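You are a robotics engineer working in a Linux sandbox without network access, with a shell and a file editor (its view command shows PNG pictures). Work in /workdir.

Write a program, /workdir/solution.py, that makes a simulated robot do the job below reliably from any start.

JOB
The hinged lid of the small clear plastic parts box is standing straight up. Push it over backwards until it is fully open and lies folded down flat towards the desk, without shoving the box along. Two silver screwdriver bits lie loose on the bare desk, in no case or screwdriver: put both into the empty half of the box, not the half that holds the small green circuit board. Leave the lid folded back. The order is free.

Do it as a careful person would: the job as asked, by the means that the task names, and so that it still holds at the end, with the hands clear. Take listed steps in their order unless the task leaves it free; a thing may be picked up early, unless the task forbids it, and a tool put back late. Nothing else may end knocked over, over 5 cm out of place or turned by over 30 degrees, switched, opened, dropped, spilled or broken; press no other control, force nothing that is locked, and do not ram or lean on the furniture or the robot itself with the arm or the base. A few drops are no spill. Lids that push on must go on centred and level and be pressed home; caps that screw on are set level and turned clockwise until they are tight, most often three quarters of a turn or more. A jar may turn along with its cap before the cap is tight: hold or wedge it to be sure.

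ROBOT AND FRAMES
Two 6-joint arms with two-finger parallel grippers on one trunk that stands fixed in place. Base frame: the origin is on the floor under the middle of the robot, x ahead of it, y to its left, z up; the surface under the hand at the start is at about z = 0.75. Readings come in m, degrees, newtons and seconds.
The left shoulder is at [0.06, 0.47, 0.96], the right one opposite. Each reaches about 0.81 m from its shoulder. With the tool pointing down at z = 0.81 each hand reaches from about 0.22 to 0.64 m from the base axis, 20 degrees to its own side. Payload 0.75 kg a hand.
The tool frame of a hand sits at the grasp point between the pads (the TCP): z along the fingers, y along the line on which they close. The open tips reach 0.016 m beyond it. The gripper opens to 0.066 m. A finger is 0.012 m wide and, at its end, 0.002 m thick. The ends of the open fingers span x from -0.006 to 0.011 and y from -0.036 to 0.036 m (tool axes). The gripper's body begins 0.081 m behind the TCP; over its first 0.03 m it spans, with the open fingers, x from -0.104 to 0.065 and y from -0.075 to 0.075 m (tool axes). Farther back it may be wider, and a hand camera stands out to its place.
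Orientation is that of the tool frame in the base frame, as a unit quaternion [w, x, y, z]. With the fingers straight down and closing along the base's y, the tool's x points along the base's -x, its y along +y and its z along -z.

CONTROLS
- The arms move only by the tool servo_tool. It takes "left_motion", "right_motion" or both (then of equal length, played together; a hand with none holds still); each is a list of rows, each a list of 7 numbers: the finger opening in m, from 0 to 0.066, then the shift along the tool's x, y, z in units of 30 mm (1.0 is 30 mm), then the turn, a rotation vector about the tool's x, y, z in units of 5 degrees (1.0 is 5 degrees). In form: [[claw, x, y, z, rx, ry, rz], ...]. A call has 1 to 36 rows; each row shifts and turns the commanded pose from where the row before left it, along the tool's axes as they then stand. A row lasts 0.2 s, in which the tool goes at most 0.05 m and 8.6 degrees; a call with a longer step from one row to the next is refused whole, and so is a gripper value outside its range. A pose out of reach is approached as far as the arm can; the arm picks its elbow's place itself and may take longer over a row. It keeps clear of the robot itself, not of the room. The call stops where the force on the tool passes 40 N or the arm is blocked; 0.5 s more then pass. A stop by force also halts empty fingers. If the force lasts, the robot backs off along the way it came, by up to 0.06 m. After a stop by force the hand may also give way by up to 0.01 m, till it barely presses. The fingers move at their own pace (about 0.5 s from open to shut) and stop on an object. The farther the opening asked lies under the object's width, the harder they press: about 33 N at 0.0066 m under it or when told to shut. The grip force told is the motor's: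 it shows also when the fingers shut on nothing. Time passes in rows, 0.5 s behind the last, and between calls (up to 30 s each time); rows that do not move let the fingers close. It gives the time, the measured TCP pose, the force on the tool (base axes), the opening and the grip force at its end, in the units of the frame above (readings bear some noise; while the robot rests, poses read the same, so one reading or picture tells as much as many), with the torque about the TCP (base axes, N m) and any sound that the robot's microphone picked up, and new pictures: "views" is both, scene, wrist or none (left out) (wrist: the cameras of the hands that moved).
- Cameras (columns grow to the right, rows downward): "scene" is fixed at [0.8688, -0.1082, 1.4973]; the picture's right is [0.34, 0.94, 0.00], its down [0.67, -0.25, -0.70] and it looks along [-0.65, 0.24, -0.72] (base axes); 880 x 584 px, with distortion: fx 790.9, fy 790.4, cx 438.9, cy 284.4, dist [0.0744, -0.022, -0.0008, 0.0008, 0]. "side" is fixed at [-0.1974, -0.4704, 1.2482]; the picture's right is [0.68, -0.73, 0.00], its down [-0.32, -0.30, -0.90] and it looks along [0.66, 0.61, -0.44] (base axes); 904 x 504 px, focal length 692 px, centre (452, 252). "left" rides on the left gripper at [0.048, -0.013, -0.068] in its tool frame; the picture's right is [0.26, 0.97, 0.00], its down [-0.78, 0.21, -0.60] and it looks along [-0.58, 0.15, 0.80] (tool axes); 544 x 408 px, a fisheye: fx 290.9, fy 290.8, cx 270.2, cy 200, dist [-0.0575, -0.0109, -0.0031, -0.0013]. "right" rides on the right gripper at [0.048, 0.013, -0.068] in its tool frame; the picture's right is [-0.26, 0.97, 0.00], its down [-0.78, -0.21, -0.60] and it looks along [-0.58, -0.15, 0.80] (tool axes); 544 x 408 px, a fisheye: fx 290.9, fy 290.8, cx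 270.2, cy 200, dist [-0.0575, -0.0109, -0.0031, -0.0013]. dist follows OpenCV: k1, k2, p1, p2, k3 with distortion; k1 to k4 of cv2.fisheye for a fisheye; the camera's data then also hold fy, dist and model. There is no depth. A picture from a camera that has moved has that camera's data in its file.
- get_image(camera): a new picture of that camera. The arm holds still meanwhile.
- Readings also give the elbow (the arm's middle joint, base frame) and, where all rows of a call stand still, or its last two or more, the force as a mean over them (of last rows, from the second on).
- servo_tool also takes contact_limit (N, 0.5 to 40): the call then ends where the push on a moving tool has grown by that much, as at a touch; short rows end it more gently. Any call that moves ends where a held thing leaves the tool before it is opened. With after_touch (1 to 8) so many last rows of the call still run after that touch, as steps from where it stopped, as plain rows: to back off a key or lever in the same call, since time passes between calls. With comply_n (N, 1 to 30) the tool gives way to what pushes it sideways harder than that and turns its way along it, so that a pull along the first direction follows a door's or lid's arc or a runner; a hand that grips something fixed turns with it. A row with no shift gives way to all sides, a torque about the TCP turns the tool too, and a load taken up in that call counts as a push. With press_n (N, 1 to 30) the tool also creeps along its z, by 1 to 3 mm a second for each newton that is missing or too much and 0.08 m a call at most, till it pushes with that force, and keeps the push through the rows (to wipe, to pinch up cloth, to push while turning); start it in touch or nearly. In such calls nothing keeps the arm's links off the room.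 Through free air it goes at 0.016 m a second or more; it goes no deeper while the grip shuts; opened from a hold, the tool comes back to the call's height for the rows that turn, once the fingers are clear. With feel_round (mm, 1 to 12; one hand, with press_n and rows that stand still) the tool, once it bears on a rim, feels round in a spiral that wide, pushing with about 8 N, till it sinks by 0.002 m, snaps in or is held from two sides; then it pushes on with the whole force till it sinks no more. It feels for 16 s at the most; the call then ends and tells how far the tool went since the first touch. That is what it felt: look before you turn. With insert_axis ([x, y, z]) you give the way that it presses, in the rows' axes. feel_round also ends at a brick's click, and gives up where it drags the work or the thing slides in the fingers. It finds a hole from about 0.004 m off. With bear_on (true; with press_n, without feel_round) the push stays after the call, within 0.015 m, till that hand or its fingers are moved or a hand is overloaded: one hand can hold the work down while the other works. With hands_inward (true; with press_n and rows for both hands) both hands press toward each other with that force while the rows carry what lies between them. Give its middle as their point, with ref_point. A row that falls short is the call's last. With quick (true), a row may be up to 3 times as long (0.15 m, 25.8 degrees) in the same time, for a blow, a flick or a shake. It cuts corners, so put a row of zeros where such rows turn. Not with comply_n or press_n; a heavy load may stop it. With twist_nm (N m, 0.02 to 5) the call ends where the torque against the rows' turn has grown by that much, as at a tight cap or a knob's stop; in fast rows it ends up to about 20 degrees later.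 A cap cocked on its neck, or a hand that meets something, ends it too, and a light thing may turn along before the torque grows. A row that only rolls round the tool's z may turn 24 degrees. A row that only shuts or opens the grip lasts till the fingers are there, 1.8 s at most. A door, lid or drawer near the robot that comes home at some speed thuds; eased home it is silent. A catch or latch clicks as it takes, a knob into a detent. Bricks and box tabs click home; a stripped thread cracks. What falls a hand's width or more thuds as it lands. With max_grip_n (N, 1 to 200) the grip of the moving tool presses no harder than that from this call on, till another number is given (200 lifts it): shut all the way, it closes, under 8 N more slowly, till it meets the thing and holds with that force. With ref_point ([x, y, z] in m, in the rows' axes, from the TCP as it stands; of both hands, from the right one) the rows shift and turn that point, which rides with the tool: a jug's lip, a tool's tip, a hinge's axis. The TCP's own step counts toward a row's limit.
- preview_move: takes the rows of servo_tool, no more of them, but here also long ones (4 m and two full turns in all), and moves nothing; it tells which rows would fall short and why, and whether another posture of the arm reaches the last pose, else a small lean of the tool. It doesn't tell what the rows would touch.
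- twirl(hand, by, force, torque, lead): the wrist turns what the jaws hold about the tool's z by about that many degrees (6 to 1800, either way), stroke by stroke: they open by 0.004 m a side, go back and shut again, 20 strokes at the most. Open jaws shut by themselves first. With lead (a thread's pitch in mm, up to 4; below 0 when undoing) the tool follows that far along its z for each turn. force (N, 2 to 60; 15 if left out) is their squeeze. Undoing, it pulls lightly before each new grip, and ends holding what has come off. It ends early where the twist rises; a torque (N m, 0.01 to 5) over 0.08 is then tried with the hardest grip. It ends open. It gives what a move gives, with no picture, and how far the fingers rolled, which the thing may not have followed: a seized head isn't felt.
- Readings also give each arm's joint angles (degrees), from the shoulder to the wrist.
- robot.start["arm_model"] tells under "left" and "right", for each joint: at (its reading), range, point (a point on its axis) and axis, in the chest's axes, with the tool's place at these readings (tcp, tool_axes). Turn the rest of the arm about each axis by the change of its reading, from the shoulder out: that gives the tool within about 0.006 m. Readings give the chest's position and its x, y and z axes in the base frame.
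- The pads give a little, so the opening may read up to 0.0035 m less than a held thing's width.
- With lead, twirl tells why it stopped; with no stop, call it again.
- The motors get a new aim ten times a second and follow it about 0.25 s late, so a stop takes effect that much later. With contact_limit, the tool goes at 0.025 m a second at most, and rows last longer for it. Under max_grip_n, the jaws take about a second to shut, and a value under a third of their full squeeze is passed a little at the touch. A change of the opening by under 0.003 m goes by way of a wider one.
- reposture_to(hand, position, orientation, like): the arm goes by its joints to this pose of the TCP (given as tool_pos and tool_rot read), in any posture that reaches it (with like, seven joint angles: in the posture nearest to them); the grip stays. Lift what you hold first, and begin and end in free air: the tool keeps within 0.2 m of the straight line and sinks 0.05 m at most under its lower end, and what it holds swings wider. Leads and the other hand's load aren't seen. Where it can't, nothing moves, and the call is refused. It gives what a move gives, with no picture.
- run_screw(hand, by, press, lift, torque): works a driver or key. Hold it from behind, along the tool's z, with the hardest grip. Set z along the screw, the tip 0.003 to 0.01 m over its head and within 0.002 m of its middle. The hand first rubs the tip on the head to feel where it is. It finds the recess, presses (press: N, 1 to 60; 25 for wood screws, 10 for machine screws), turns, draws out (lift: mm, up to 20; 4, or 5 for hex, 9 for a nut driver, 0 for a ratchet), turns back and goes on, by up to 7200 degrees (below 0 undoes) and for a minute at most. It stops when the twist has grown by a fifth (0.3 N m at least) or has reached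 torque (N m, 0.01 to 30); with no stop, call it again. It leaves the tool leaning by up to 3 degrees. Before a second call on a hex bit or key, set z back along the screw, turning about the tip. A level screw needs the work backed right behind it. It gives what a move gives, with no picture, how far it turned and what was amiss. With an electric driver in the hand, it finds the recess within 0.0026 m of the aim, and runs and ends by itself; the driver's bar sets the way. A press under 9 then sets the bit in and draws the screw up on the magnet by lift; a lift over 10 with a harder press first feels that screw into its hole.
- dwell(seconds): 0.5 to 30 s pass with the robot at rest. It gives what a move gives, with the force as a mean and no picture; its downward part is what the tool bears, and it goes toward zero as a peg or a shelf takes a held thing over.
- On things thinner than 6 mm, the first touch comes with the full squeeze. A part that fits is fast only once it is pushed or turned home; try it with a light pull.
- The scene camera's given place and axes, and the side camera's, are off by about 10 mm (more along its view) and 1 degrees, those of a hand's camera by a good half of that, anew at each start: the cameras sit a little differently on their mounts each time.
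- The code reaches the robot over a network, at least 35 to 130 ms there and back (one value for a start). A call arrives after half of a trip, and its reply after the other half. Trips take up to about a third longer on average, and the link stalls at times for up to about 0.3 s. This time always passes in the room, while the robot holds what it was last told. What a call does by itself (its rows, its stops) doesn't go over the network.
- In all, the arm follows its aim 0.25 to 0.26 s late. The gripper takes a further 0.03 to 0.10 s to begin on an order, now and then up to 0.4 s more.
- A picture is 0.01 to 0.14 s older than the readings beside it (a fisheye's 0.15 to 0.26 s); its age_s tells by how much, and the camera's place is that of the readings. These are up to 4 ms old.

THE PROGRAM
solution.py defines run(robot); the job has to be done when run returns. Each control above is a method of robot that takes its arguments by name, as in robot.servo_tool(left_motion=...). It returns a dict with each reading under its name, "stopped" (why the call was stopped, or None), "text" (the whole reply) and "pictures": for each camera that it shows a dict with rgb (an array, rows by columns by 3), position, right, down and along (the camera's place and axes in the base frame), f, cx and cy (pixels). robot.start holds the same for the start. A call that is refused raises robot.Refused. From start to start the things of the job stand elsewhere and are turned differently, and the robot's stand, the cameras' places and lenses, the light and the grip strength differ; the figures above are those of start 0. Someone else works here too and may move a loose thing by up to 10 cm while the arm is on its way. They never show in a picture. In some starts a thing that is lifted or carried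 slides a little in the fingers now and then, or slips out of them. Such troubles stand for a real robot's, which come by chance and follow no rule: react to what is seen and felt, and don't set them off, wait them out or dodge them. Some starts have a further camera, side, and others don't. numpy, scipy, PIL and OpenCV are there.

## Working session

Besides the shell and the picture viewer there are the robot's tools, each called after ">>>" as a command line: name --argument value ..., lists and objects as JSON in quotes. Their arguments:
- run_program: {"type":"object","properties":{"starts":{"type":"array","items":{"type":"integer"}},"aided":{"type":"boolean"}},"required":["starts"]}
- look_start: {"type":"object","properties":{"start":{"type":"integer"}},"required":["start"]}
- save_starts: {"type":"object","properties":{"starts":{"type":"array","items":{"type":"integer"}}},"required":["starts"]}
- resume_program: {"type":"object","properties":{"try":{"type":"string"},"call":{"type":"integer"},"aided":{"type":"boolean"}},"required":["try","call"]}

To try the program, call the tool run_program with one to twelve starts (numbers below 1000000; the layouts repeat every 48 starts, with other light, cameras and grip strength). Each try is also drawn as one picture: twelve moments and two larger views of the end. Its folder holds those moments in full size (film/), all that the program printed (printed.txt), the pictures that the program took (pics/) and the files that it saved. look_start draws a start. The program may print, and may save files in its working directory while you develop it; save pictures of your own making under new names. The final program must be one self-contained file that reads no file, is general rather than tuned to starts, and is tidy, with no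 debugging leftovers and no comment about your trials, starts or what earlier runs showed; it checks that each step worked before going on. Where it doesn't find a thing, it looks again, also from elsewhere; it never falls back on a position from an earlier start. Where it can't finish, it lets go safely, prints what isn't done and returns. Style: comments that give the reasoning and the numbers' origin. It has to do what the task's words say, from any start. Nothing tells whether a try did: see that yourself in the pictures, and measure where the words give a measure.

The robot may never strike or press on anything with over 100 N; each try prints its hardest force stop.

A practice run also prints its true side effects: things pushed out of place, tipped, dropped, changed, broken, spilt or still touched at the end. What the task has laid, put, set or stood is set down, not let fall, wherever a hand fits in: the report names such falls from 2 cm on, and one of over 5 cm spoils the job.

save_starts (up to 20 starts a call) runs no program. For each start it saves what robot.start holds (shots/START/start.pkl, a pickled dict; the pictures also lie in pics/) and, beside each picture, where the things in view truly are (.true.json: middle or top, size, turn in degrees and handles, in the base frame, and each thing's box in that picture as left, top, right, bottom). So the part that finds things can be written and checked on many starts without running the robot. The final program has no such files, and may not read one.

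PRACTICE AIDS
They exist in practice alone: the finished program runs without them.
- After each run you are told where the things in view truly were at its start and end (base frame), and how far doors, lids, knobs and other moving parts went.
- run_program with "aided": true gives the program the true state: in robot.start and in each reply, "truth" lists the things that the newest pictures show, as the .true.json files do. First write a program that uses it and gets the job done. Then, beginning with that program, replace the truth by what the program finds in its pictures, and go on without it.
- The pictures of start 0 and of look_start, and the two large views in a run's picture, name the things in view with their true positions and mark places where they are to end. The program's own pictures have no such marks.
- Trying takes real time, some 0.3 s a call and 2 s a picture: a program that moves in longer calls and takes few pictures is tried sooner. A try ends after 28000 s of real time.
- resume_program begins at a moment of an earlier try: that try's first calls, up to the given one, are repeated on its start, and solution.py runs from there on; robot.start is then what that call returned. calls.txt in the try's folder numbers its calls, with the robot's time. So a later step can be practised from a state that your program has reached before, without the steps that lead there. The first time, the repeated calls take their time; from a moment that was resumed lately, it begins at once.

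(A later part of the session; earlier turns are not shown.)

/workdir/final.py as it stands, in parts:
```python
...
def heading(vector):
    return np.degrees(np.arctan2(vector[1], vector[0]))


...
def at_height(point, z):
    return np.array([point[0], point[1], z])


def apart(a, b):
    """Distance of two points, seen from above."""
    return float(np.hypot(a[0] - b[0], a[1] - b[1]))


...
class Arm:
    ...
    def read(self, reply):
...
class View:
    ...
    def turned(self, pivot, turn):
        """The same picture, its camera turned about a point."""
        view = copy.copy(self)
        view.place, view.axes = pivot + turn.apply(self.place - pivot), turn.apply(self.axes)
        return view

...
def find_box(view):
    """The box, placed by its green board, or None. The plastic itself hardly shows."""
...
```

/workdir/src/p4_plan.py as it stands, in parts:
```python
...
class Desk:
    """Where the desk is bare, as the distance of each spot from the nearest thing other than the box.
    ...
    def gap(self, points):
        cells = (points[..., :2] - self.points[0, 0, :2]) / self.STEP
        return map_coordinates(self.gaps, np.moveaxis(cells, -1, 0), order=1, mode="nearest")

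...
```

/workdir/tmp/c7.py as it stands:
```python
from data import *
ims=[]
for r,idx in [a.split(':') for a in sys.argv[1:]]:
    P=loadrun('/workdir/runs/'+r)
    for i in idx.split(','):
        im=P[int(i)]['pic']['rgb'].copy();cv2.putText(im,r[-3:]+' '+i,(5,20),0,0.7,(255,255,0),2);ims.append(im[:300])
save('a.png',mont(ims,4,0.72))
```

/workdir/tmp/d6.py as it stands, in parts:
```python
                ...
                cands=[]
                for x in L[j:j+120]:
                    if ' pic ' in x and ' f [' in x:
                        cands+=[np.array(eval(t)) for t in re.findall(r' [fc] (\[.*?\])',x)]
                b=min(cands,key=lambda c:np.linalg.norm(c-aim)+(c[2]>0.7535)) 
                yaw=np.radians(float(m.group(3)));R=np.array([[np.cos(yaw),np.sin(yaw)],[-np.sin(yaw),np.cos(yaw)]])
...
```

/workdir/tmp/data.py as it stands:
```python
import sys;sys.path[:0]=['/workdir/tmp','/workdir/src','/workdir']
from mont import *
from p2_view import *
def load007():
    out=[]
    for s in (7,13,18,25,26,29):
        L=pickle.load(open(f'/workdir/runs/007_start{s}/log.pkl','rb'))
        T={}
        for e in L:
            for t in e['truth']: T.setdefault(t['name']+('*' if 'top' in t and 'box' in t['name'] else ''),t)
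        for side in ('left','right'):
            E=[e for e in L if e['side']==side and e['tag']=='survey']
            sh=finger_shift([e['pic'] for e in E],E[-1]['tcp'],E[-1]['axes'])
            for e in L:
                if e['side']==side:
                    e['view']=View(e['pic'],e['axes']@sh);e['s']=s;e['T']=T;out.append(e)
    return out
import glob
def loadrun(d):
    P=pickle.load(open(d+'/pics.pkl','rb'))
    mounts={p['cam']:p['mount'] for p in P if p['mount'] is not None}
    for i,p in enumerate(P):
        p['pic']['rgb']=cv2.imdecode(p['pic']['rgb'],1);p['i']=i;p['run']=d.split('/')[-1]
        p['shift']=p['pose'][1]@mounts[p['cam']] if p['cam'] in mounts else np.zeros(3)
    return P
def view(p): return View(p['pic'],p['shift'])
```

```bash
cd /workdir/runs && sed -i 's/for x in L\[j:j+120\]:/for x in L[j:]:/; s/                b=min(cands/                if not cands: continue\n                b=min(cands/' ../tmp/d6.py && python ../tmp/d6.py '01[678]_*' '019*'
```

```text
016_start100 aside r lean -4.  1. touch-aim [ 1. -0. -3.] relax [0. 0. 0.] open [-0.  1.  0.] bit-aim [-6. -7.] bit-tip(along,across) [-9. -1.]
016_start104 aside r lean 0. 0. touch-aim [1. 2. 2.] relax [-0. -0. -0.] open [0. 0. 0.] bit-aim [7. 6.] bit-tip(along,across) [8. 1.]
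016_start105 aside r lean 10. -7. touch-aim [ 1. -3. -2.] relax [1. 0. 0.] open [ 1. -0.  1.] bit-aim [7. 6.] bit-tip(along,across) [11.  2.]
016_start106 aside r lean   7. -10. touch-aim [ 2. -3. -3.] relax [ 1.  0. -0.] open [ 2. -2.  1.] bit-aim [ -3. -10.] bit-tip(along,across) [-8. -3.]
016_start107 aside r lean -5. -3. touch-aim [ 1. -1.  1.] relax [ 0. -0. -0.] open [0. 0. 0.] bit-aim [-4. -7.] bit-tip(along,across) [-7. -2.]
016_start126 aside l lean   2. -13. touch-aim [ 2. -2.  3.] relax [0. 1. 0.] open [ 1. -1.  0.] bit-aim [11. 11.] bit-tip(along,across) [16.  0.]
016_start134 aside l lean -6. -4. touch-aim [ 2. -3. -5.] relax [-1.  1. -0.] open [-0. -1.  1.] bit-aim [ 1. -7.] bit-tip(along,across) [-4. -1.]
017_start127 aside r lean  2. 15. touch-aim [ 4. -0.  3.] relax [-0. -0.  0.] open [-1.  1.  0.] bit-aim [4. 4.] bit-tip(along,across) [3. 3.]
017_start132 aside r lean 13. 13. touch-aim [ 1. -2. -2.] relax [0. 0. 0.] open [-1.  2.  1.] bit-aim [2. 2.] bit-tip(along,across) [3. 2.]
017_start136 aside r lean  9. 12. touch-aim [ 2. -1.  0.] relax [-1.  1.  0.] open [ 0.  1. -0.] bit-aim [2. 8.] bit-tip(along,across) [7. 6.]
017_start139 aside r lean -6.  7. touch-aim [-0.  2. -2.] relax [ 0. -0.  0.] open [-1.  2.  1.] bit-aim [2. 9.] bit-tip(along,across) [6. 3.]
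017_start146 aside r lean  8. -1. touch-aim [ 2.  1. -2.] relax [0. 0. 3.] open [ 0.  0. -0.] bit-aim [8. 3.] bit-tip(along,across) [ 6. -3.]
017_start149 aside r lean 16. 13. touch-aim [ 4. -0.  1.] relax [0. 0. 0.] open [ 0. -0.  0.] bit-aim [ 6. -2.] bit-tip(along,across) [ 1. -3.]
017_start152 aside r lean  4. 10. touch-aim [-0. -0. -5.] relax [1. 1. 1.] open [0. 0. 0.] bit-aim [7. 4.] bit-tip(along,across) [ 9. -0.]
017_start155 aside r lean  8. 14. touch-aim [ 2.  2. -2.] relax [ 0.  0. -0.] open [-1.  1.  0.] bit-aim [0. 4.] bit-tip(along,across) [0. 3.]
018_start133 aside r lean -6. 11. touch-aim [ 1.  0. -4.] relax [-0.  0. -0.] open [-0.  1.  1.] bit-aim [-7.  6.] bit-tip(along,across) [-2. 10.]
018_start133 aside l lean 10. -7. touch-aim [ 1.  3. -3.] relax [ 0. -0.  0.] open [ 1. -1.  0.] bit-aim [5. 9.] bit-tip(along,across) [7. 0.]
018_start141 aside r lean -3.  9. touch-aim [-1.  2. -0.] relax [0. 0. 0.] open [ 0. -0.  0.] bit-aim [3. 0.] bit-tip(along,across) [ 2. -4.]
018_start145 aside r lean 1. 8. touch-aim [ 1. -1. -3.] relax [-0.  0.  0.] open [-0.  2.  0.] bit-aim [-9. -5.] bit-tip(along,across) [-10.   3.]
018_start148 aside r lean 0. 0. touch-aim [-1.  1. -4.] relax [0. 0. 0.] open [-1.  1.  0.] bit-aim [-5. -6.] bit-tip(along,across) [-7. -2.]
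018_start153 aside r lean 11. 14. touch-aim [ 3. -1. -1.] relax [-1.  1.  0.] open [ 1. -0.  0.] bit-aim [ 5. 10.] bit-tip(along,across) [10.  5.]
018_start154 aside r lean 1. 4. touch-aim [-0.  1. -0.] relax [-0.  0.  1.] open [ 1.  1. -1.] bit-aim [8. 4.] bit-tip(along,across) [ 8. -3.]
018_start173 aside l lean  -2. -26. touch-aim [ 3. -2.  5.] relax [-0. -0.  0.] open [1. 0. 1.] bit-aim [-3. -9.] bit-tip(along,across) [9. 0.]
018_start174 aside l lean  -6. -30. touch-aim [ 1. -5. 10.] relax [-0. -0.  0.] open [1. 1. 1.] bit-aim [-7. -5.] bit-tip(along,across) [ 6. -6.]
018_start182 aside l lean -11. -22. touch-aim [ 1.  2. -5.] relax [-1. -1.  1.] open [-0.  0. -0.] bit-aim [-2. -4.] bit-tip(along,across) [6. 1.]
019_start181 aside r lean -2.  9. touch-aim [ 2. -1. -4.] relax [ 0.  0. -0.] open [-1.  2.  0.] bit-aim [-4.  7.] bit-tip(along,across) [ 1. 10.]
019_start181 aside l lean  23. -10. touch-aim [ 4. -1. -0.] relax [ 0. -1. -0.] open [1. 1. 2.] bit-aim [14.  2.] bit-tip(along,across) [ 9. -5.]
019_start189 aside r lean 6. 5. touch-aim [ 1.  1. -1.] relax [1. 0. 0.] open [ 2. -2.  0.] bit-aim [-3. -9.] bit-tip(along,across) [-9. -6.]
019_start221 aside l lean  21. -19. touch-aim [-2. -1. -1.] relax [0. 0. 1.] open [ 2. -1.  2.] bit-aim [  6. -30.] bit-tip(along,across) [16. 25.]
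019_start230 aside l lean 22.  5. touch-aim [ 1. -6. -1.] relax [ 1. -3.  4.] open [ 1. -1.  2.] bit-aim [ 19. -14.] bit-tip(along,across) [  3. -20.]
/019_start74 aside l lean  11. -25. touch-aim [ 3. -0.  6.] relax [ 0. -0.  0.] open [ 0. -1.  1.] bit-aim [6. 3.] bit-tip(along,across) [ 5. -0.]
/019_start80 aside l lean  27. -30. touch-aim [ 2. -3.  4.] relax [0. 0. 0.] open [ 2. -1.  4.] bit-aim [7. 1.] bit-tip(along,across) [-7.  1.]
/019_start81 aside l lean  1. -6. touch-aim [ 2. -0. -5.] relax [-0.  0.  0.] open [ 0. -0.  1.] bit-aim [-2. -5.] bit-tip(along,across) [ 6. -0.]
```

```bash
cd /workdir/runs && grep -vE "^ *[0-9.]+ +(> lower|< bits_near \[\])" 019_start48/dev.txt | awk '/> fetch/{f=1} f' | cut -c1-150 | head -64; grep -B6 "no longer where it was" 019_start189/dev.txt 018_start154/dev.txt| cut -c1-190 | grep -E "carry|pic| \. "
```

```text
  82.8  > fetch  Bit([0.3485 -0.1972] ax-143 q0.18)
  88.4   . r [0.3465 -0.1960 0.8863] w0.0661 g0 [11.1, 12.1, -1.9]  
  88.4   > bits_near  right [0.3485 -0.1972 0.7520] 0.130
  88.4    pic 25 lid 168.3 [0.344, -0.051, 0.773] -179.0 f [0.349, -0.177, 0.752] c [0.556, 0.254, 0.752]
  88.4   < bits_near [Bit([0.3538 -0.1760] ax-144 q0.18)]
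  88.4   > pick  right Bit([0.3538 -0.1760] ax-144 q0.18)
  88.4    < plan_grasp Pose([0.3538 -0.1760 0.7500] yaw51 lean[3. 4.] c1.4)
  90.0    . r [0.3533 -0.1767 0.8855] w0.0300 g0 [0.1, -1.0, 4.6]  
  92.0    . r [0.3524 -0.1779 0.8241] w0.0300 g0 [0.0, -0.7, 4.9]  
  92.0    > bits_near  right [0.3538 -0.1760 0.7520] 0.025
  92.0     pic 26 lid 168.3 [0.344, -0.051, 0.773] -179.0 f [0.349, -0.177, 0.752] c [0.556, 0.254, 0.752]
  92.0    < bits_near [Bit([0.3518 -0.1765] ax-142 q0.18)]
  93.5    . r [0.3523 -0.1763 0.7957] w0.0300 g0 [3.1, 1.1, 5.8]  
  93.5    pic 27 lid 168.3 [0.344, -0.051, 0.773] -179.0 f [0.349, -0.177, 0.752] c [0.556, 0.254, 0.752]
  93.5    < trace_bit [Bit([0.3504 -0.1772] ax-142 q0.94), -1.109]
  95.0    . r [0.3515 -0.1774 0.7722] w0.0300 g0 [2.3, 1.0, 5.8]  
  95.0    pic 28 lid 168.3 [0.344, -0.051, 0.773] -179.0 f [0.349, -0.177, 0.752] c [0.556, 0.254, 0.752]
  95.0    < trace_bit [Bit([0.3491 -0.1776] ax-142 q0.94), -1.318]
  95.0    > straddle  right Bit([0.3491 -0.1776] ax-142 q0.94) Pose([0.3538 -0.1760 0.7500] yaw51 lean[3. 4.] c1.4) -0.004
  97.2     . r [0.3536 -0.1734 0.7573] w0.0230 g0 [-7.2, -6.3, 4.5]  
  98.2      . r [0.3538 -0.1731 0.7551] w0.0230 g0 [-5.4, -6.8, 4.3]  
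  99.2      . r [0.3542 -0.1724 0.7540] w0.0230 g0 [-2.4, -4.4, 5.1]  
 100.2      . r [0.3541 -0.1724 0.7519] w0.0230 g0 [-4.0, -4.2, 5.6]  
 101.1      . r [0.3542 -0.1721 0.7505] w0.0230 g0 [-2.9, -3.6, 5.9]  
 102.1      . r [0.3543 -0.1721 0.7491] w0.0230 g0 [-3.7, -5.1, 7.0]  
 103.1      . r [0.3544 -0.1721 0.7491] w0.0230 g0 [-3.4, -2.3, 12.8]  
 103.1     pic 29 lid 168.3 [0.344, -0.051, 0.773] -179.0 f [0.349, -0.177, 0.752] c [0.556, 0.254, 0.752]
 103.1     < trace_bit [Bit([0.3500 -0.1775] ax-142 q0.90), -1.086]
 104.3    . r [0.3560 -0.1733 0.7486] w0.0088 g1 [-3.3, -6.7, 10.1]  
 105.3     . r [0.3561 -0.1733 0.7486] w0.0088 g2 [-8.4, -11.4, 15.2]  
 107.2    . r [0.3569 -0.1724 0.7487] w0.0042 g6 [-6.3, -7.9, 12.4]  
 109.1    . r [0.3538 -0.1729 0.7908] w0.0042 g6 [0.4, -2.1, -8.9]  
 109.1  > deliver  right
 109.1   < plan_place Pose([0.3135 -0.0228 0.7560] yaw96 lean[-1. 12.] c1.5)
 109.1   > put_in_box  right Pose([0.3135 -0.0228 0.7560] yaw96 lean[-1. 12.] c1.5)
 109.1    > carry  right Pose([0.3176 -0.0042 0.7920] yaw96 lean[-1. 12.] c1.5)
 109.1     way low True 15
 114.9     . r [0.3169 -0.0035 0.7905] w0.0042 g6 [10.7, 16.8, -5.3]  
 114.9    pic 30 lid 168.3 [0.344, -0.051, 0.773] -179.0 f [0.316, -0.011, 0.797] c [0.556, 0.254, 0.752]
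 114.9    < plan_place Pose([0.3102 -0.0207 0.7560] yaw97 lean[-2. 16.] c1.8)
 114.9    > set_down  right Pose([0.3102 -0.0207 0.7560] yaw97 lean[-2. 16.] c1.8)
 118.8     . r [0.3103 -0.0212 0.7624] w0.0042 g6 [2.0, 3.3, 5.3]  
 119.7      . r [0.3104 -0.0212 0.7600] w0.0042 g6 [2.1, 3.3, 5.3]  
 120.7      . r [0.3099 -0.0222 0.7578] w0.0042 g6 [-0.9, -1.5, 4.9]  
 121.7      . r [0.3098 -0.0225 0.7556] w0.0042 g6 [-1.5, -2.4, 5.4]  
 122.6      . r [0.3106 -0.0219 0.7551] w0.0042 g6 [2.5, 3.4, 5.6]  
 123.6      . r [0.3108 -0.0219 0.7540] w0.0042 g6 [0.9, 2.6, 5.7]  
 124.6      . r [0.3112 -0.0223 0.7511] w0.0042 g6 [0.9, 3.6, 5.3]  
 125.5      . r [0.3111 -0.0226 0.7495] w0.0042 g7 [-0.6, 1.1, 7.1]  
 126.6      . r [0.3111 -0.0226 0.7485] w0.0038 g6 [-1.5, -2.4, 8.4]  
 127.6     . r [0.3108 -0.0227 0.7484] w0.0038 g5 [-3.8, -5.7, -1.9]  
 128.5     . r [0.3104 -0.0222 0.7489] w0.0078 g0 [1.4, 1.5, -0.8]  
 129.5     . r [0.3113 -0.0225 0.7489] w0.0105 g0 [3.7, 4.5, -1.9]  
 129.5    > look_inside  right
 132.1     . r [0.3118 -0.0252 0.8322] w0.0105 g0 [0.0, 0.4, -8.8]  
 132.1     pic 31 lid 169.5 [0.345, -0.05, 0.773] -180.0 f [0.31, -0.029, 0.755] c [0.556, 0.254, 0.752]
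 132.1    <inside [[0.3104 -0.0291 0.7540]]
 132.1  > fetch  Bit([0.5687 0.2505] ax85 q0.16)
 134.2   . r [0.3134 -0.0257 0.8843] w0.0105 g0 [-0.3, -0.3, -8.2]  
 138.6   . r [0.3269 -0.3582 0.9803] w0.0655 g0 [12.1, 5.0, 1.5]  
 142.1   . l [0.5715 0.2481 0.8867] w0.0658 g0 [-28.2, 11.7, -3.4]  
 142.1   > bits_near  left [0.5687 0.2505 0.7520] 0.130
 142.1    pic 32 lid 169.5 [0.345, -0.05, 0.773] -180.0 f [0.31, -0.029, 0.755] c [0.556, 0.254, 0.752]
 142.1   < bits_near [Bit([0.5672 0.2497] ax85 q0.17)]
019_start189/dev.txt- 211.9     . l [0.3709 -0.1016 0.7931] w0.0038 g5 [-9.0, 25.9, 3.5]  
019_start189/dev.txt- 211.9    pic 46 lid 170.0 [0.385, -0.139, 0.773] 159.0 f [0.363, -0.104, 0.754] c [0.369, -0.108, 0.796]
019_start189/dev.txt- 214.6    . l [0.3700 -0.1023 0.8848] w0.0038 g5 [8.6, -17.7, -4.2]  
019_start189/dev.txt- 216.2    . l [0.3708 -0.0712 0.8835] w0.0038 g5 [0.9, -2.7, -7.5]  
019_start189/dev.txt- 216.2    pic 47 lid 170.0 [0.385, -0.139, 0.773] 159.0 f [0.363, -0.104, 0.754] c [0.37, -0.076, 0.884]
018_start154/dev.txt- 320.4     . l [0.3391 -0.1250 0.7917] w0.0045 g6 [-10.9, 20.9, 4.2]  
018_start154/dev.txt- 321.1     . l [0.3389 -0.1263 0.7920] w0.0045 g6 [-11.5, 20.0, 3.8]  
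018_start154/dev.txt- 321.1    pic 69 lid 170.0 [0.373, -0.143, 0.773] -160.0 f [0.325, -0.127, 0.754] c [0.342, -0.127, 0.797]
018_start154/dev.txt- 323.9    . l [0.3374 -0.1263 0.8851] w0.0045 g6 [-0.1, -0.8, -8.3]  
018_start154/dev.txt- 325.7    . l [0.3413 -0.0778 0.8831] w0.0045 g7 [5.8, -12.3, -4.9]  
018_start154/dev.txt- 325.7    pic 70 lid 170.0 [0.373, -0.143, 0.773] -160.0 f [0.325, -0.127, 0.754] c [0.344, -0.079, 0.886]
```

```bash
cd /workdir/runs && grep -E "plan_stopover|<inspect|<survey|> pick|!|> fetch|> put_in|> straddle|< trace_bit|tip_lid|raise_lid" 019_start181/dev.txt | cut -c1-170 | head -50; cat ../tmp/picks.py | head -30
```

```text
  41.8  <survey Box([0.3655 -0.2014] 173) [Bit([0.2983 -0.2456] ax-154 q0.18), Bit([0.5092 0.2026] ax83 q0.11)] ['[-0.0057 0.0082 0.0053]', '[0.0019 0.0021 0.0035]']
  49.9   <inspect Box([0.3764 -0.2018] 173) lid 92.78657885997714 tilt [ 0.6 -4. ]
  64.6   <inspect Box([0.3750 -0.2017] 172) lid 91.87585608559466 tilt [ 0.6 -3.5]
  64.6   > tip_lid  right
  77.9   <inspect Box([0.3761 -0.2020] 173) lid 64.50896839562944 tilt [ 0.6 -3.7]
  86.1   > pick  right Bit([0.4376 -0.3039] ax154 q0.06)
  92.5    < trace_bit [None, 0.000]
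  92.5   ! pick Trouble('the bit is no longer where it was')
 101.6   <inspect Box([0.3755 -0.2010] 172) lid 65.21652107323412 tilt [ 0.7 -3.6]
 109.8   > pick  right Bit([0.3040 -0.2319] ax-154 q0.17)
 117.3    < trace_bit [Bit([0.2996 -0.2363] ax-153 q0.95), -1.221]
 119.0    < trace_bit [Bit([0.3004 -0.2362] ax-153 q0.94), -0.912]
 119.0    > straddle  right Bit([0.3004 -0.2362] ax-153 q0.94) Pose([0.3040 -0.2319 0.7500] yaw41 lean[4. 3.] c3.3) -0.004
 124.6     < trace_bit [Bit([0.2989 -0.2376] ax-153 q0.92), -1.064]
 129.6   ! pick Trouble('the fingers missed the bit')
 140.5   <inspect Box([0.3754 -0.2019] 173) lid 64.95354444745824 tilt [ 0.7 -3.4]
 148.7   > pick  right Bit([0.3043 -0.2320] ax-154 q0.18)
 161.2    < trace_bit [Bit([0.3091 -0.2395] ax-155 q0.82), -0.874]
 162.8    < trace_bit [Bit([0.3102 -0.2406] ax-155 q0.81), -1.164]
 162.8    > straddle  right Bit([0.3102 -0.2406] ax-155 q0.81) Pose([0.3043 -0.2320 0.7500] yaw-169 lean[15. -1.] c6.2) -0.004
 166.4     < trace_bit [Bit([0.3129 -0.2405] ax-155 q0.82), -0.895]
 171.2     < trace_bit [Bit([0.3130 -0.2401] ax-155 q0.82), -0.881]
 176.3   ! pick Trouble('the fingers missed the bit')
 192.8   <inspect Box([0.3760 -0.2018] 173) lid 64.85788964609505 tilt [ 0.6 -3.7]
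 201.0   > pick  right Bit([0.4402 -0.3034] ax152 q0.08)
 207.6    < trace_bit [None, 0.000]
 207.6   ! pick Trouble('the bit is no longer where it was')
 216.5   <inspect Box([0.3753 -0.2007] 173) lid 64.8485245037556 tilt [ 1.  -3.7]
 224.6   > pick  right Bit([0.3032 -0.2317] ax-154 q0.18)
 232.4    < trace_bit [Bit([0.3015 -0.2364] ax-153 q0.94), -0.884]
 234.0    < trace_bit [Bit([0.3014 -0.2378] ax-153 q0.94), -1.089]
 234.0    > straddle  right Bit([0.3014 -0.2378] ax-153 q0.94) Pose([0.3032 -0.2317 0.7500] yaw56 lean[6. 2.] c6.8) -0.004
 241.7     < trace_bit [Bit([0.3029 -0.2369] ax-150 q0.86), -0.229]
 249.6    < plan_stopover Pose([0.4950 -0.0950 0.7530] yaw41 lean[-2.  9.] c3.5)
 279.7   <inspect Box([0.3754 -0.2019] 173) lid 64.84608331450303 tilt [ 0.7 -3.5]
 293.9   <inspect Box([0.3759 -0.2017] 173) lid 64.82229314282885 tilt [ 0.7 -3.5]
 293.9   > raise_lid  right
 307.4   <inspect Box([0.3761 -0.2019] 173) lid 95.5935209440773 tilt [ 0.6 -3.6]
 321.6   <inspect Box([0.3758 -0.2026] 173) lid 95.426005307507 tilt [ 0.6 -3.4]
 343.5   <inspect Box([0.3766 -0.2016] 173) lid 170.0 tilt [ 0.7 -3.8]
 343.5  > fetch  Bit([0.4950 -0.0950] ax41 q1.00)
 349.4   > pick  right Bit([0.4951 -0.0929] ax-140 q0.18)
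 354.6    < trace_bit [Bit([0.4922 -0.0958] ax-139 q0.92), -1.286]
 356.2    < trace_bit [Bit([0.4919 -0.0966] ax-139 q0.91), -1.113]
 356.2    > straddle  right Bit([0.4919 -0.0966] ax-139 q0.91) Pose([0.4951 -0.0929 0.7500] yaw40 lean[1. 6.] c1.9) -0.004
 365.8     < trace_bit [Bit([0.4948 -0.0945] ax-139 q0.85), -1.062]
 372.5   > put_in_box  right Pose([0.3500 -0.1541 0.7560] yaw-97 lean[ 0. -0.] c0.0)
 397.0  > fetch  Bit([0.5092 0.2026] ax83 q0.11)
 406.7   > pick  left Bit([0.5087 0.2080] ax85 q0.17)
 415.8    < trace_bit [Bit([0.5070 0.2056] ax84 q0.91), -0.933]
import sys,re,numpy as np
wrap=lambda a:(a+180)%360-180
rows=[]
for d in sys.argv[1:]:
    L=open(d+'/dev.txt').read().split('\n');lid=None
    for i,l in enumerate(L):
        if '<inspect' in l: lid=float(re.search(r'lid ([\d.]+)',l)[1])
        if '> straddle' in l:
            m=re.search(r'straddle +(\w+) Bit\(\[([-\d. ]+)\] ax(-?\d+).*yaw(-?\d+) lean\[([-\d. ]+)\] c([\d.]+)',l)
            ax,yaw=float(m[3]),float(m[4]);lean=np.array(m[5].split(),float)
            u=np.array([np.cos(np.radians(yaw)),np.sin(np.radians(yaw))]);pitch=lean@u;roll=lean@[-u[1],u[0]]
            skew=(yaw-ax+90)%180-90;z=None;res='ok';n=0;w=None;qs=[]
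            for l2 in L[i+1:]:
                if '! ' in l2: res='MISS';break
                if re.search(r'> (deliver|fetch|open_lid)',l2): break
                if 'trace_bit' in l2: qs.append((re.search(r'q([\d.]+)',l2) or [0,'-'])[1])
                k=re.search(r'\. [lr] \[([-\d. ]+)\] w([\d.]+)',l2)
                if k:
                    if 0.007<float(k[2])<0.0105: z=float(k[1].split()[2])
                    w=k[2]
            low=z and z-0.005*abs(np.sin(np.radians(pitch)))
            rows.append((res,abs(skew),'%s %s %s lid%3.0f skew%4.0f pitch%4.0f roll%4.0f c%5s low%.4f w%s %s %s'%(d[-3:],m[1][0],m[2],lid,skew,pitch,roll,m[6],low or 0,w,qs,res)))
print(len(rows))
for r in sorted(rows):
    if r[0]!='ok' or r[1]>12 or float(re.search('low([\d.]+)',r[2])[1])>0.7525: print(r[2])
```

```bash
cd /workdir/runs && awk '$1>=117 && $1<=129.7 || $1>=161 && $1<=176.4' 019_start181/dev.txt | grep -vE "> lower" | cut -c1-150; cd ../tmp; python picks.py ../runs/01[6789]_*
```

```text
 117.3    . r [0.3010 -0.2349 0.7937] w0.0297 g0 [-0.2, 0.5, 5.5]  
 117.3    pic 36 lid 66.3 [0.374, -0.191, 0.773] 176.0 f [0.299, -0.227, 0.752] c [0.506, 0.204, 0.752]
 117.3    < trace_bit [Bit([0.2996 -0.2363] ax-153 q0.95), -1.221]
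 119.0    . r [0.3000 -0.2358 0.7736] w0.0297 g0 [4.3, 3.2, 6.1]  
 119.0    pic 37 lid 66.3 [0.374, -0.191, 0.773] 176.0 f [0.299, -0.227, 0.752] c [0.506, 0.204, 0.752]
 119.0    < trace_bit [Bit([0.3004 -0.2362] ax-153 q0.94), -0.912]
 119.0    > straddle  right Bit([0.3004 -0.2362] ax-153 q0.94) Pose([0.3040 -0.2319 0.7500] yaw41 lean[4. 3.] c3.3) -0.004
 121.5     . r [0.3043 -0.2353 0.7559] w0.0228 g0 [2.9, 3.0, 5.8]  
 122.6      . r [0.3031 -0.2364 0.7533] w0.0228 g0 [-0.4, 1.0, 5.1]  
 123.6      . r [0.3037 -0.2361 0.7533] w0.0228 g0 [-1.0, -1.1, 14.1]  
 124.6      . r [0.3048 -0.2356 0.7535] w0.0228 g0 [-2.4, -2.7, 18.0]  
 124.6     pic 38 lid 66.3 [0.374, -0.191, 0.773] 176.0 f [0.299, -0.227, 0.752] c [0.506, 0.204, 0.752]
 124.6     < trace_bit [Bit([0.2989 -0.2376] ax-153 q0.92), -1.064]
 126.0    . r [0.3049 -0.2356 0.7535] w0.0076 g0 [-6.2, -4.6, 18.9]  
 127.1     . r [0.3052 -0.2352 0.7536] w0.0076 g0 [-3.8, -2.8, 22.2]  
 128.4    . r [0.3059 -0.2347 0.7535] w0.0028 g0 [-3.9, -2.6, 23.6]  
 129.6    . r [0.3059 -0.2347 0.7535] w0.0119 g0 [-5.8, -5.3, 20.3]  
 129.6   ! pick Trouble('the fingers missed the bit')
 129.6  > open_lid 
 129.6   > inspect  right
 161.2    . r [0.3129 -0.2369 0.7945] w0.0295 g0 [2.2, 4.8, 6.5]  
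 161.2    pic 45 lid 66.3 [0.374, -0.191, 0.773] 176.0 f [0.299, -0.227, 0.752] c [0.506, 0.204, 0.752]
 161.2    < trace_bit [Bit([0.3091 -0.2395] ax-155 q0.82), -0.874]
 162.8    . r [0.3093 -0.2392 0.7719] w0.0295 g0 [2.7, 3.5, 6.8]  
 162.8    pic 46 lid 66.3 [0.374, -0.191, 0.773] 176.0 f [0.299, -0.227, 0.752] c [0.506, 0.204, 0.752]
 162.8    < trace_bit [Bit([0.3102 -0.2406] ax-155 q0.81), -1.164]
 162.8    > straddle  right Bit([0.3102 -0.2406] ax-155 q0.81) Pose([0.3043 -0.2320 0.7500] yaw-169 lean[15. -1.] c6.2) -0.004
 165.4     . r [0.3147 -0.2395 0.7591] w0.0226 g0 [-9.6, -9.8, 10.8]  
 166.4      . r [0.3150 -0.2395 0.7590] w0.0226 g0 [-9.9, -6.5, 17.3]  
 166.4     pic 47 lid 66.3 [0.374, -0.191, 0.773] 176.0 f [0.299, -0.227, 0.752] c [0.506, 0.204, 0.752]
 166.4     < trace_bit [Bit([0.3129 -0.2405] ax-155 q0.82), -0.895]
 168.1     . r [0.3144 -0.2407 0.7633] w0.0226 g0 [-1.8, -2.3, -9.7]  
 170.2     . r [0.3195 -0.2367 0.7590] w0.0226 g0 [2.0, 3.0, 8.7]  
 171.2      . r [0.3197 -0.2368 0.7590] w0.0226 g0 [1.9, 1.1, 13.8]  
 171.2     pic 48 lid 66.3 [0.374, -0.191, 0.773] 176.0 f [0.299, -0.227, 0.752] c [0.506, 0.204, 0.752]
 171.2     < trace_bit [Bit([0.3130 -0.2401] ax-155 q0.82), -0.881]
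 172.6    . r [0.3190 -0.2367 0.7587] w0.0075 g0 [-2.2, -1.4, 13.5]  
 173.6     . r [0.3192 -0.2367 0.7588] w0.0075 g0 [-3.3, -1.0, 20.4]  
 175.0    . r [0.3196 -0.2366 0.7589] w0.0020 g0 [-3.7, -0.7, 21.3]  
 176.3    . r [0.3194 -0.2366 0.7589] w0.0125 g0 [-5.6, -1.1, 20.6]  
 176.3   ! pick Trouble('the fingers missed the bit')
 176.3  > open_lid 
 176.3   > inspect  right
107
136 r 0.2991 -0.1286 lid 56 skew   0 pitch   0 roll   0 c 12.3 low0.7540 w0.0121 ['0.90'] MISS
107 r 0.4931 -0.2080 lid168 skew -14 pitch  -0 roll  -8 c  7.6 low0.7544 w0.0114 ['0.74'] MISS
181 r 0.3004 -0.2362 lid 65 skew  14 pitch   5 roll  -0 c  3.3 low0.7532 w0.0119 ['0.92'] MISS
181 r 0.3102 -0.2406 lid 65 skew -14 pitch -15 roll   4 c  6.2 low0.7575 w0.0125 ['0.82', '0.82'] MISS
104 r 0.5125 -0.2547 lid166 skew -30 pitch   5 roll  -8 c  9.2 low0.7546 w0.0115 ['0.91'] MISS
107 r 0.3998 -0.1821 lid 60 skew -32 pitch   0 roll   0 c 13.5 low0.7551 w0.0122 ['0.76', '0.84', '0.85'] MISS
141 r 0.3967 -0.2226 lid 64 skew  43 pitch   5 roll  -4 c  9.7 low0.7505 w0.0110 ['0.91'] MISS
173 r 0.3588 -0.1088 lid170 skew -43 pitch  20 roll  -4 c  8.1 low0.7538 w0.0116 ['0.61', '-'] MISS
141 r 0.4093 -0.2358 lid 65 skew -45 pitch   5 roll  -4 c  7.9 low0.7501 w0.0097 ['0.79'] MISS
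154 r 0.3466 -0.2239 lid 61 skew  46 pitch   4 roll  -4 c 11.2 low0.7502 w0.0098 ['0.91'] MISS
182 r 0.3053 -0.0963 lid170 skew -47 pitch  15 roll  -4 c 15.6 low0.7517 w0.0123 ['0.66', '-'] MISS
127 r 0.4872 -0.0117 lid166 skew   0 pitch  16 roll   0 c  1.6 low0.7539 w0.0040 ['0.91'] ok
155 r 0.4004 -0.1821 lid 60 skew   1 pitch   0 roll   0 c 10.6 low0.7530 w0.0038 ['0.86', '0.87'] ok
100 r 0.2997 -0.2273 lid 64 skew  13 pitch -10 roll   8 c 13.0 low0.7490 w0.0041 ['0.90'] ok
120 l 0.5582 0.2018 lid170 skew -13 pitch   0 roll   0 c 10.5 low0.7495 w0.0042 ['0.85'] ok
148 l 0.5065 0.2048 lid168 skew -13 pitch   5 roll  -4 c  4.5 low0.7506 w0.0043 ['0.91'] ok
t48 l 0.5591 0.2491 lid170 skew -13 pitch   5 roll   4 c  9.9 low0.7492 w0.0040 ['0.83', '0.84', '0.86'] ok
t48 r 0.3491 -0.1776 lid170 skew  13 pitch   5 roll   0 c  1.4 low0.7482 w0.0042 ['0.90'] ok
t74 l 0.5541 0.2539 lid170 skew -13 pitch   5 roll   4 c 10.4 low0.7498 w0.0037 ['0.84', '0.85', '0.82'] ok
100 r 0.3642 -0.2410 lid170 skew -14 pitch  -5 roll  -4 c  5.8 low0.7493 w0.0039 ['0.85', '0.85', '0.85'] ok
106 l 0.5567 0.2031 lid170 skew -14 pitch   5 roll  -4 c 39.7 low0.7502 w0.0037 ['0.78'] ok
127 l 0.5564 0.3067 lid166 skew -14 pitch   5 roll   4 c  7.0 low0.7507 w0.0041 ['0.84'] ok
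134 l 0.5570 0.2069 lid170 skew -14 pitch   5 roll  -4 c  3.9 low0.7486 w0.0039 ['0.90'] ok
141 r 0.4026 -0.2226 lid 65 skew  14 pitch   5 roll  -8 c  7.3 low0.7503 w0.0037 ['0.95'] ok
145 r 0.5125 -0.1183 lid170 skew -14 pitch   5 roll   1 c  1.4 low0.7492 w0.0037 ['0.91'] ok
152 l 0.6058 0.2058 lid170 skew -14 pitch  -0 roll  -8 c 22.1 low0.7483 w0.0037 ['0.88'] ok
189 r 0.3988 -0.2238 lid 91 skew  14 pitch  10 roll  -4 c 18.2 low0.7520 w0.0039 ['0.87'] ok
221 l 0.6032 0.2048 lid170 skew -14 pitch  -5 roll  -8 c 20.7 low0.7521 w0.0041 ['0.82'] ok
221 r 0.3956 -0.2268 lid170 skew  14 pitch -10 roll  -4 c  4.6 low0.7505 w0.0038 ['0.92'] ok
t80 l 0.5576 0.2007 lid170 skew -14 pitch   0 roll   0 c 14.0 low0.7498 w0.0042 ['0.84'] ok
106 r 0.3475 -0.2235 lid 62 skew -15 pitch -10 roll  -4 c  9.6 low0.7498 w0.0038 ['0.84'] ok
136 l 0.5044 0.3090 lid168 skew -15 pitch   0 roll  -4 c  5.0 low0.7506 w0.0043 ['0.89'] ok
181 r 0.4067 -0.0941 lid170 skew  15 pitch   5 roll   0 c  2.1 low0.7475 w0.0042 ['0.80'] ok
t74 r 0.3485 -0.1723 lid170 skew  15 pitch -16 roll  -4 c  3.5 low0.7480 w0.0041 ['0.92'] ok
139 r 0.3482 -0.1822 lid 60 skew -16 pitch   0 roll   4 c  8.4 low0.7505 w0.0038 ['0.90'] ok
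146 r 0.2969 -0.1745 lid 62 skew -16 pitch   5 roll   4 c  8.5 low0.7510 w0.0040 ['0.78'] ok
148 r 0.2983 -0.2283 lid 63 skew  16 pitch -15 roll   8 c 17.0 low0.7493 w0.0039 ['0.90'] ok
173 r 0.3952 -0.2250 lid170 skew  16 pitch -20 roll  -4 c  5.2 low0.7499 w0.0040 ['0.89', '0.90'] ok
174 r 0.3458 -0.2224 lid170 skew  16 pitch -25 roll   0 c  6.6 low0.7470 w0.0041 ['0.87'] ok
t80 r 0.3483 -0.2359 lid170 skew  16 pitch -15 roll  -4 c  3.3 low0.7526 w0.0036 ['0.93', '0.93'] ok
t81 r 0.3464 -0.1189 lid170 skew  16 pitch -15 roll  -0 c  3.0 low0.7490 w0.0042 ['0.90'] ok
133 l 0.5049 0.2060 lid168 skew  17 pitch   5 roll   8 c  6.7 low0.7497 w0.0040 ['0.91'] ok
149 r 0.5689 -0.0565 lid170 skew -17 pitch  25 roll   0 c  6.2 low0.7531 w0.0043 ['0.90'] ok
149 l 0.5527 0.2591 lid170 skew  19 pitch   5 roll   4 c  4.7 low0.7513 w0.0043 ['0.90'] ok
133 r 0.4631 -0.0781 lid168 skew  26 pitch  15 roll  -0 c  3.5 low0.7462 w0.0039 ['0.89'] ok
132 r 0.3982 -0.2286 lid 86 skew  28 pitch   0 roll  -4 c  8.9 low0.7503 w0.0043 ['0.92'] ok
133 r 0.2994 -0.2334 lid 66 skew  28 pitch   4 roll   4 c 15.6 low0.7488 w0.0041 ['0.93'] ok
152 r 0.3968 -0.2295 lid 94 skew  28 pitch  -0 roll  -8 c 13.3 low0.7492 w0.0039 ['0.92'] ok
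104 r 0.3971 -0.2304 lid 92 skew  29 pitch  -0 roll  -8 c 11.8 low0.7493 w0.0040 ['0.93'] ok
146 r 0.4944 -0.0974 lid170 skew -29 pitch  10 roll  -0 c  2.6 low0.7506 w0.0039 ['0.89'] ok
174 r 0.3408 -0.1206 lid170 skew -29 pitch  15 roll   0 c  3.4 low0.7496 w0.0035 ['0.74'] ok
181 r 0.3014 -0.2378 lid 65 skew  29 pitch   5 roll  -4 c  6.8 low0.7484 w0.0037 ['0.86'] ok
107 r 0.4000 -0.1800 lid 60 skew  30 pitch   0 roll   4 c 12.5 low0.7510 w0.0041 ['0.87'] ok
133 r 0.3434 -0.0823 lid168 skew  30 pitch   5 roll  -0 c  3.1 low0.7476 w0.0046 ['0.86'] ok
136 l 0.4564 0.0267 lid168 skew  31 pitch   0 roll  -4 c  3.8 low0.7494 w0.0040 ['0.91'] ok
230 r 0.3392 -0.0710 lid170 skew  31 pitch  10 roll  -4 c 13.5 low0.7518 w0.0042 ['0.62'] ok
126 r 0.3598 -0.0583 lid170 skew  32 pitch   5 roll   8 c  9.2 low0.7511 w0.0042 ['0.85'] ok
153 l 0.4622 0.0352 lid168 skew  33 pitch  -0 roll  -8 c 11.0 low0.7508 w0.0039 ['0.91'] ok
107 l 0.6051 0.2533 lid168 skew  34 pitch   0 roll  -4 c 41.0 low0.7508 w0.0041 ['0.89'] ok
145 r 0.3508 -0.1793 lid 63 skew  43 pitch  -0 roll   4 c 19.0 low0.7500 w0.0042 ['0.90'] ok
134 r 0.3105 -0.0510 lid170 skew -44 pitch  10 roll  -8 c 33.3 low0.7528 w0.0036 ['0.75'] ok
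149 r 0.3471 -0.1743 lid 94 skew  44 pitch   0 roll  -4 c 10.4 low0.7506 w0.0041 ['0.91'] ok
153 r 0.2983 -0.1311 lid 60 skew  44 pitch  -0 roll  -4 c 13.4 low0.7514 w0.0041 ['0.89'] ok
101 r 0.3474 -0.1745 lid 94 skew  45 pitch   5 roll  -8 c 12.9 low0.7513 w0.0036 ['0.91'] ok
105 r 0.2978 -0.1324 lid 60 skew  45 pitch  -0 roll  -4 c 11.3 low0.7515 w0.0041 ['0.85'] ok
127 r 0.3452 -0.1238 lid 92 skew  45 pitch   4 roll  -4 c 17.6 low0.7518 w0.0042 ['0.89'] ok
132 l 0.6099 0.2029 lid170 skew  45 pitch  10 roll   4 c 32.0 low0.7523 w0.0040 ['0.75'] ok
136 r 0.2994 -0.1310 lid 60 skew  45 pitch   0 roll  -8 c 22.7 low0.0000 w0.0041 ['0.91'] ok
154 r 0.3618 -0.2371 lid 61 skew -45 pitch  10 roll  -8 c  9.9 low0.7501 w0.0039 ['0.77'] ok
182 r 0.3439 -0.2216 lid170 skew  47 pitch  10 roll  -4 c  9.0 low0.7493 w0.0037 ['0.87'] ok
230 r 0.3452 -0.2227 lid170 skew  48 pitch   5 roll  -0 c 13.9 low0.7493 w0.0045 ['0.76'] ok/workdir/tmp/picks.py:25: SyntaxWarning: invalid escape sequence '\d'
  if r[0]!='ok' or r[1]>12 or float(re.search('low([\d.]+)',r[2])[1])>0.7525: print(r[2])
```

```bash
cd /workdir/tmp && cat > d7.py <<'E'
from data import *
from p4_plan import *
import sys,re,os
res=[]
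for r in sorted(glob.glob('/workdir/runs/01[6789]_*')):
    P=loadrun(r)
    S=[p for p in P if p['stack'][-1]=='survey' and p['cam']!='scene'][:16]
    V=[view(p) for p in S];tips=[(p['pose'][0]+p['pose'][1]@TIP,p['pose'][1]) for p in S]
    b0=np.array(next((p['T']['1.8 mm flat bit']['centre'] for p in P if '1.8 mm flat bit' in p['T']),None))
    box=min([(np.linalg.norm(b.board-v.place),b) for v in V if (b:=find_box(v))],key=lambda x:x[0])[1]
    seen=[np.array(m.split(),float) for m in re.findall(r'straddle +right Bit\(\[([-\d. ]+)\]',open(r+'/dev.txt').read())]
    seen=at_height(min(seen,key=lambda s:apart(s,b0)),0.75)
    tilt=next((p['tilt'] for p in P if p['cam']=='right' and np.any(p['tilt'])),np.zeros(3))
    sh=np.array([0.06,-0.47,0.96])
    V2=[v.turned(t[0],Rotation.from_rotvec(Rotation.from_euler('z',heading(t[0]-sh),degrees=True).apply(tilt))) if p['cam']=='right' else v for v,t,p in zip(V,tips,S)]
    row=[]
    for VV in (V,V2):
        d=Desk(VV,tips,box)
        probes=seen+np.array([[0.0,-0.05,0],[0.03,-0.05,0],[0.07,-0.05,0]])
        row+=list((d.gap(probes)-0.018)*1000)+[(d.edge-(seen[0]-0.059))*1000]
    res.append(row);print(r[-12:],np.degrees(tilt[:2]).round(),np.round(row))
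print(np.mean(res,0).round(),np.std(res,0).round())
E
python d7.py
```

```text
016_start100 [ 4. -0.] [10. 10. 10.  9. -0. -0. -0.  4.]
016_start101 [0. 2.] [-3. -3. -1.  7.  2.  7.  7.  7.]
016_start104 [ 5. -1.] [32. 32. 32. 12.  7.  2.  2.  7.]
016_start105 [-2. -1.] [5. 5. 9. 1. 5. 5. 8. 6.]
016_start106 [-3.  1.] [-2.  3.  3. -4.  8.  8.  8. -4.]
016_start107 [-0. -3.] [17. 17. 12. -1.  2.  2.  2.  4.]
016_start126 [-1.  2.] [-0.  1.  5.  2.  5.  5. 10. -3.]
016_start134 [-4.  1.] [-7. -7. -2. -6.  3.  6.  8. -6.]
017_start127 [-3.  2.] [-2. -2.  3. -1.  8. 13. 13.  4.]
017_start132 [ 1. -2.] [14. 13. 13.  6.  3.  3.  3.  6.]
017_start136 [-2. -2.] [ 8.  4.  8. -5.  8.  3.  8.  5.]
017_start139 [-1. -1.] [10. 10. 10.  6. 10. 10. 10. 11.]
017_start146 [-0. -1.] [7. 7. 7. 7. 7. 7. 7. 7.]
017_start149 [1. 1.] [ 3.  3.  3. 12.  3.  3.  3.  7.]
017_start152 [ 5. -2.] [34. 33. 32.  7.  2.  2.  2.  7.]
017_start155 [-2. -3.] [12. 10. 10. -1.  5.  5.  5.  4.]
018_start120 [-8.  0.] [ -9.  -9.  -9. -11.  21.  20.  17.  -1.]
018_start133 [ 0. -3.] [29. 27. 19. -5.  9. 14.  9.  5.]
018_start141 [-2.  2.] [ 4.  4.  4. -3.  9. 14. 14. -3.]
018_start145 [ 1. -2.] [13. 13. 13.  3.  3.  3.  3.  3.]
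018_start148 [4. 1.] [ 9.  5.  5. 11. -1. -1. -1.  6.]
018_start153 [-2. -2.] [6. 4. 3. 1. 6. 1. 1. 6.]
018_start154 [-3.  2.] [-2.  3.  3. -3.  8. 13. 13. -3.]
018_start173 [-3. -0.] [-3. -3. -3. -1.  7.  7.  7.  4.]
018_start174 [-2.  1.] [-0.  3.  5. -2.  5. 10. 10. -2.]
018_start182 [-5.  2.] [-5.  0.  0. -5. 15. 10. 12. -5.]
019_start181 [ 1. -4.] [26. 24. 16. -1.  1.  6.  6.  9.]
019_start189 [-1.  3.] [ 3.  3.  3.  0.  8. 10.  8. -5.]
019_start221 [-2. -0.] [ 3.  0. -5. -2. 10.  5.  5.  3.]
019_start230 [-5.  2.] [-6. -1. -1. -6. 11.  9.  9. -1.]
/019_start48 [ 5. -1.] [31. 29. 25. 25.  5.  9. -1. 15.]
/019_start74 [2. 2.] [ 5.  5.  5. 10.  5.  5.  5.  5.]
/019_start80 [-6. -2.] [ 11.  11.  16. -29.  26.  21.  21. -14.]
/019_start81 [0. 0.] [-2.  3.  3.  8. -2.  3.  3.  8.]
[7. 8. 8. 1. 7. 7. 7. 3.] [11. 10.  9.  9.  6.  5.  5.  6.]
```

```bash
cd /workdir/runs && awk '$1>=77 && $1<=86.2 || $1>=192 && $1<=201.1|| $1>=101 && $1<=110' 019_start181/dev.txt | grep -E "bits_near \[|pic |in_lids" | cut -c1-170; cd ../tmp; python c7.py 019_start181:23,24,25,26,27,28
```

```text
  77.9    pic 24 lid 66.3 [0.374, -0.191, 0.773] 176.0 f [0.299, -0.227, 0.752] c [0.506, 0.204, 0.752]
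  82.5     pic 25 lid 66.3 [0.374, -0.191, 0.773] 176.0 f [0.299, -0.227, 0.752] c [0.506, 0.204, 0.752]
  82.5    < bits_near [Bit([0.4392 -0.3084] ax158 q0.06), Bit([0.3078 -0.2305] ax-154 q0.03)]
  84.3     pic 26 lid 66.3 [0.374, -0.191, 0.773] 176.0 f [0.299, -0.227, 0.752] c [0.506, 0.204, 0.752]
  84.3    < bits_near [Bit([0.4376 -0.3039] ax154 q0.06)]
  86.1     pic 27 lid 66.3 [0.374, -0.191, 0.773] 176.0 f [0.299, -0.227, 0.752] c [0.506, 0.204, 0.752]
  86.1    < bits_near []
  86.1    > in_lids_way  right Bit([0.4376 -0.3039] ax154 q0.06)
  86.1    < in_lids_way True
 101.6    pic 31 lid 66.3 [0.374, -0.191, 0.773] 176.0 f [0.299, -0.227, 0.752] c [0.506, 0.204, 0.752]
 105.9     pic 32 lid 66.3 [0.374, -0.191, 0.773] 176.0 f [0.299, -0.227, 0.752] c [0.506, 0.204, 0.752]
 105.9    < bits_near [Bit([0.3040 -0.2319] ax-154 q0.17), Bit([0.4421 -0.3078] ax159 q0.10)]
 108.0     pic 33 lid 66.3 [0.374, -0.191, 0.773] 176.0 f [0.299, -0.227, 0.752] c [0.506, 0.204, 0.752]
 108.0    < bits_near [Bit([0.4396 -0.3034] ax153 q0.10)]
 109.8     pic 34 lid 66.3 [0.374, -0.191, 0.773] 176.0 f [0.299, -0.227, 0.752] c [0.506, 0.204, 0.752]
 109.8    < bits_near []
 109.8    > in_lids_way  right Bit([0.3040 -0.2319] ax-154 q0.17)
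 109.8    < in_lids_way True
 192.8    pic 50 lid 66.3 [0.374, -0.191, 0.773] 176.0 f [0.299, -0.227, 0.752] c [0.506, 0.204, 0.752]
 197.3     pic 51 lid 66.3 [0.374, -0.191, 0.773] 176.0 f [0.299, -0.227, 0.752] c [0.506, 0.204, 0.752]
 197.3    < bits_near [Bit([0.4427 -0.3078] ax159 q0.06)]
 199.2     pic 52 lid 66.3 [0.374, -0.191, 0.773] 176.0 f [0.299, -0.227, 0.752] c [0.506, 0.204, 0.752]
 199.2    < bits_near [Bit([0.4402 -0.3034] ax152 q0.08)]
 201.0     pic 53 lid 66.3 [0.374, -0.191, 0.773] 176.0 f [0.299, -0.227, 0.752] c [0.506, 0.204, 0.752]
 201.0    < bits_near []
 201.0    > in_lids_way  right Bit([0.4402 -0.3034] ax152 q0.08)
 201.0    < in_lids_way True
```

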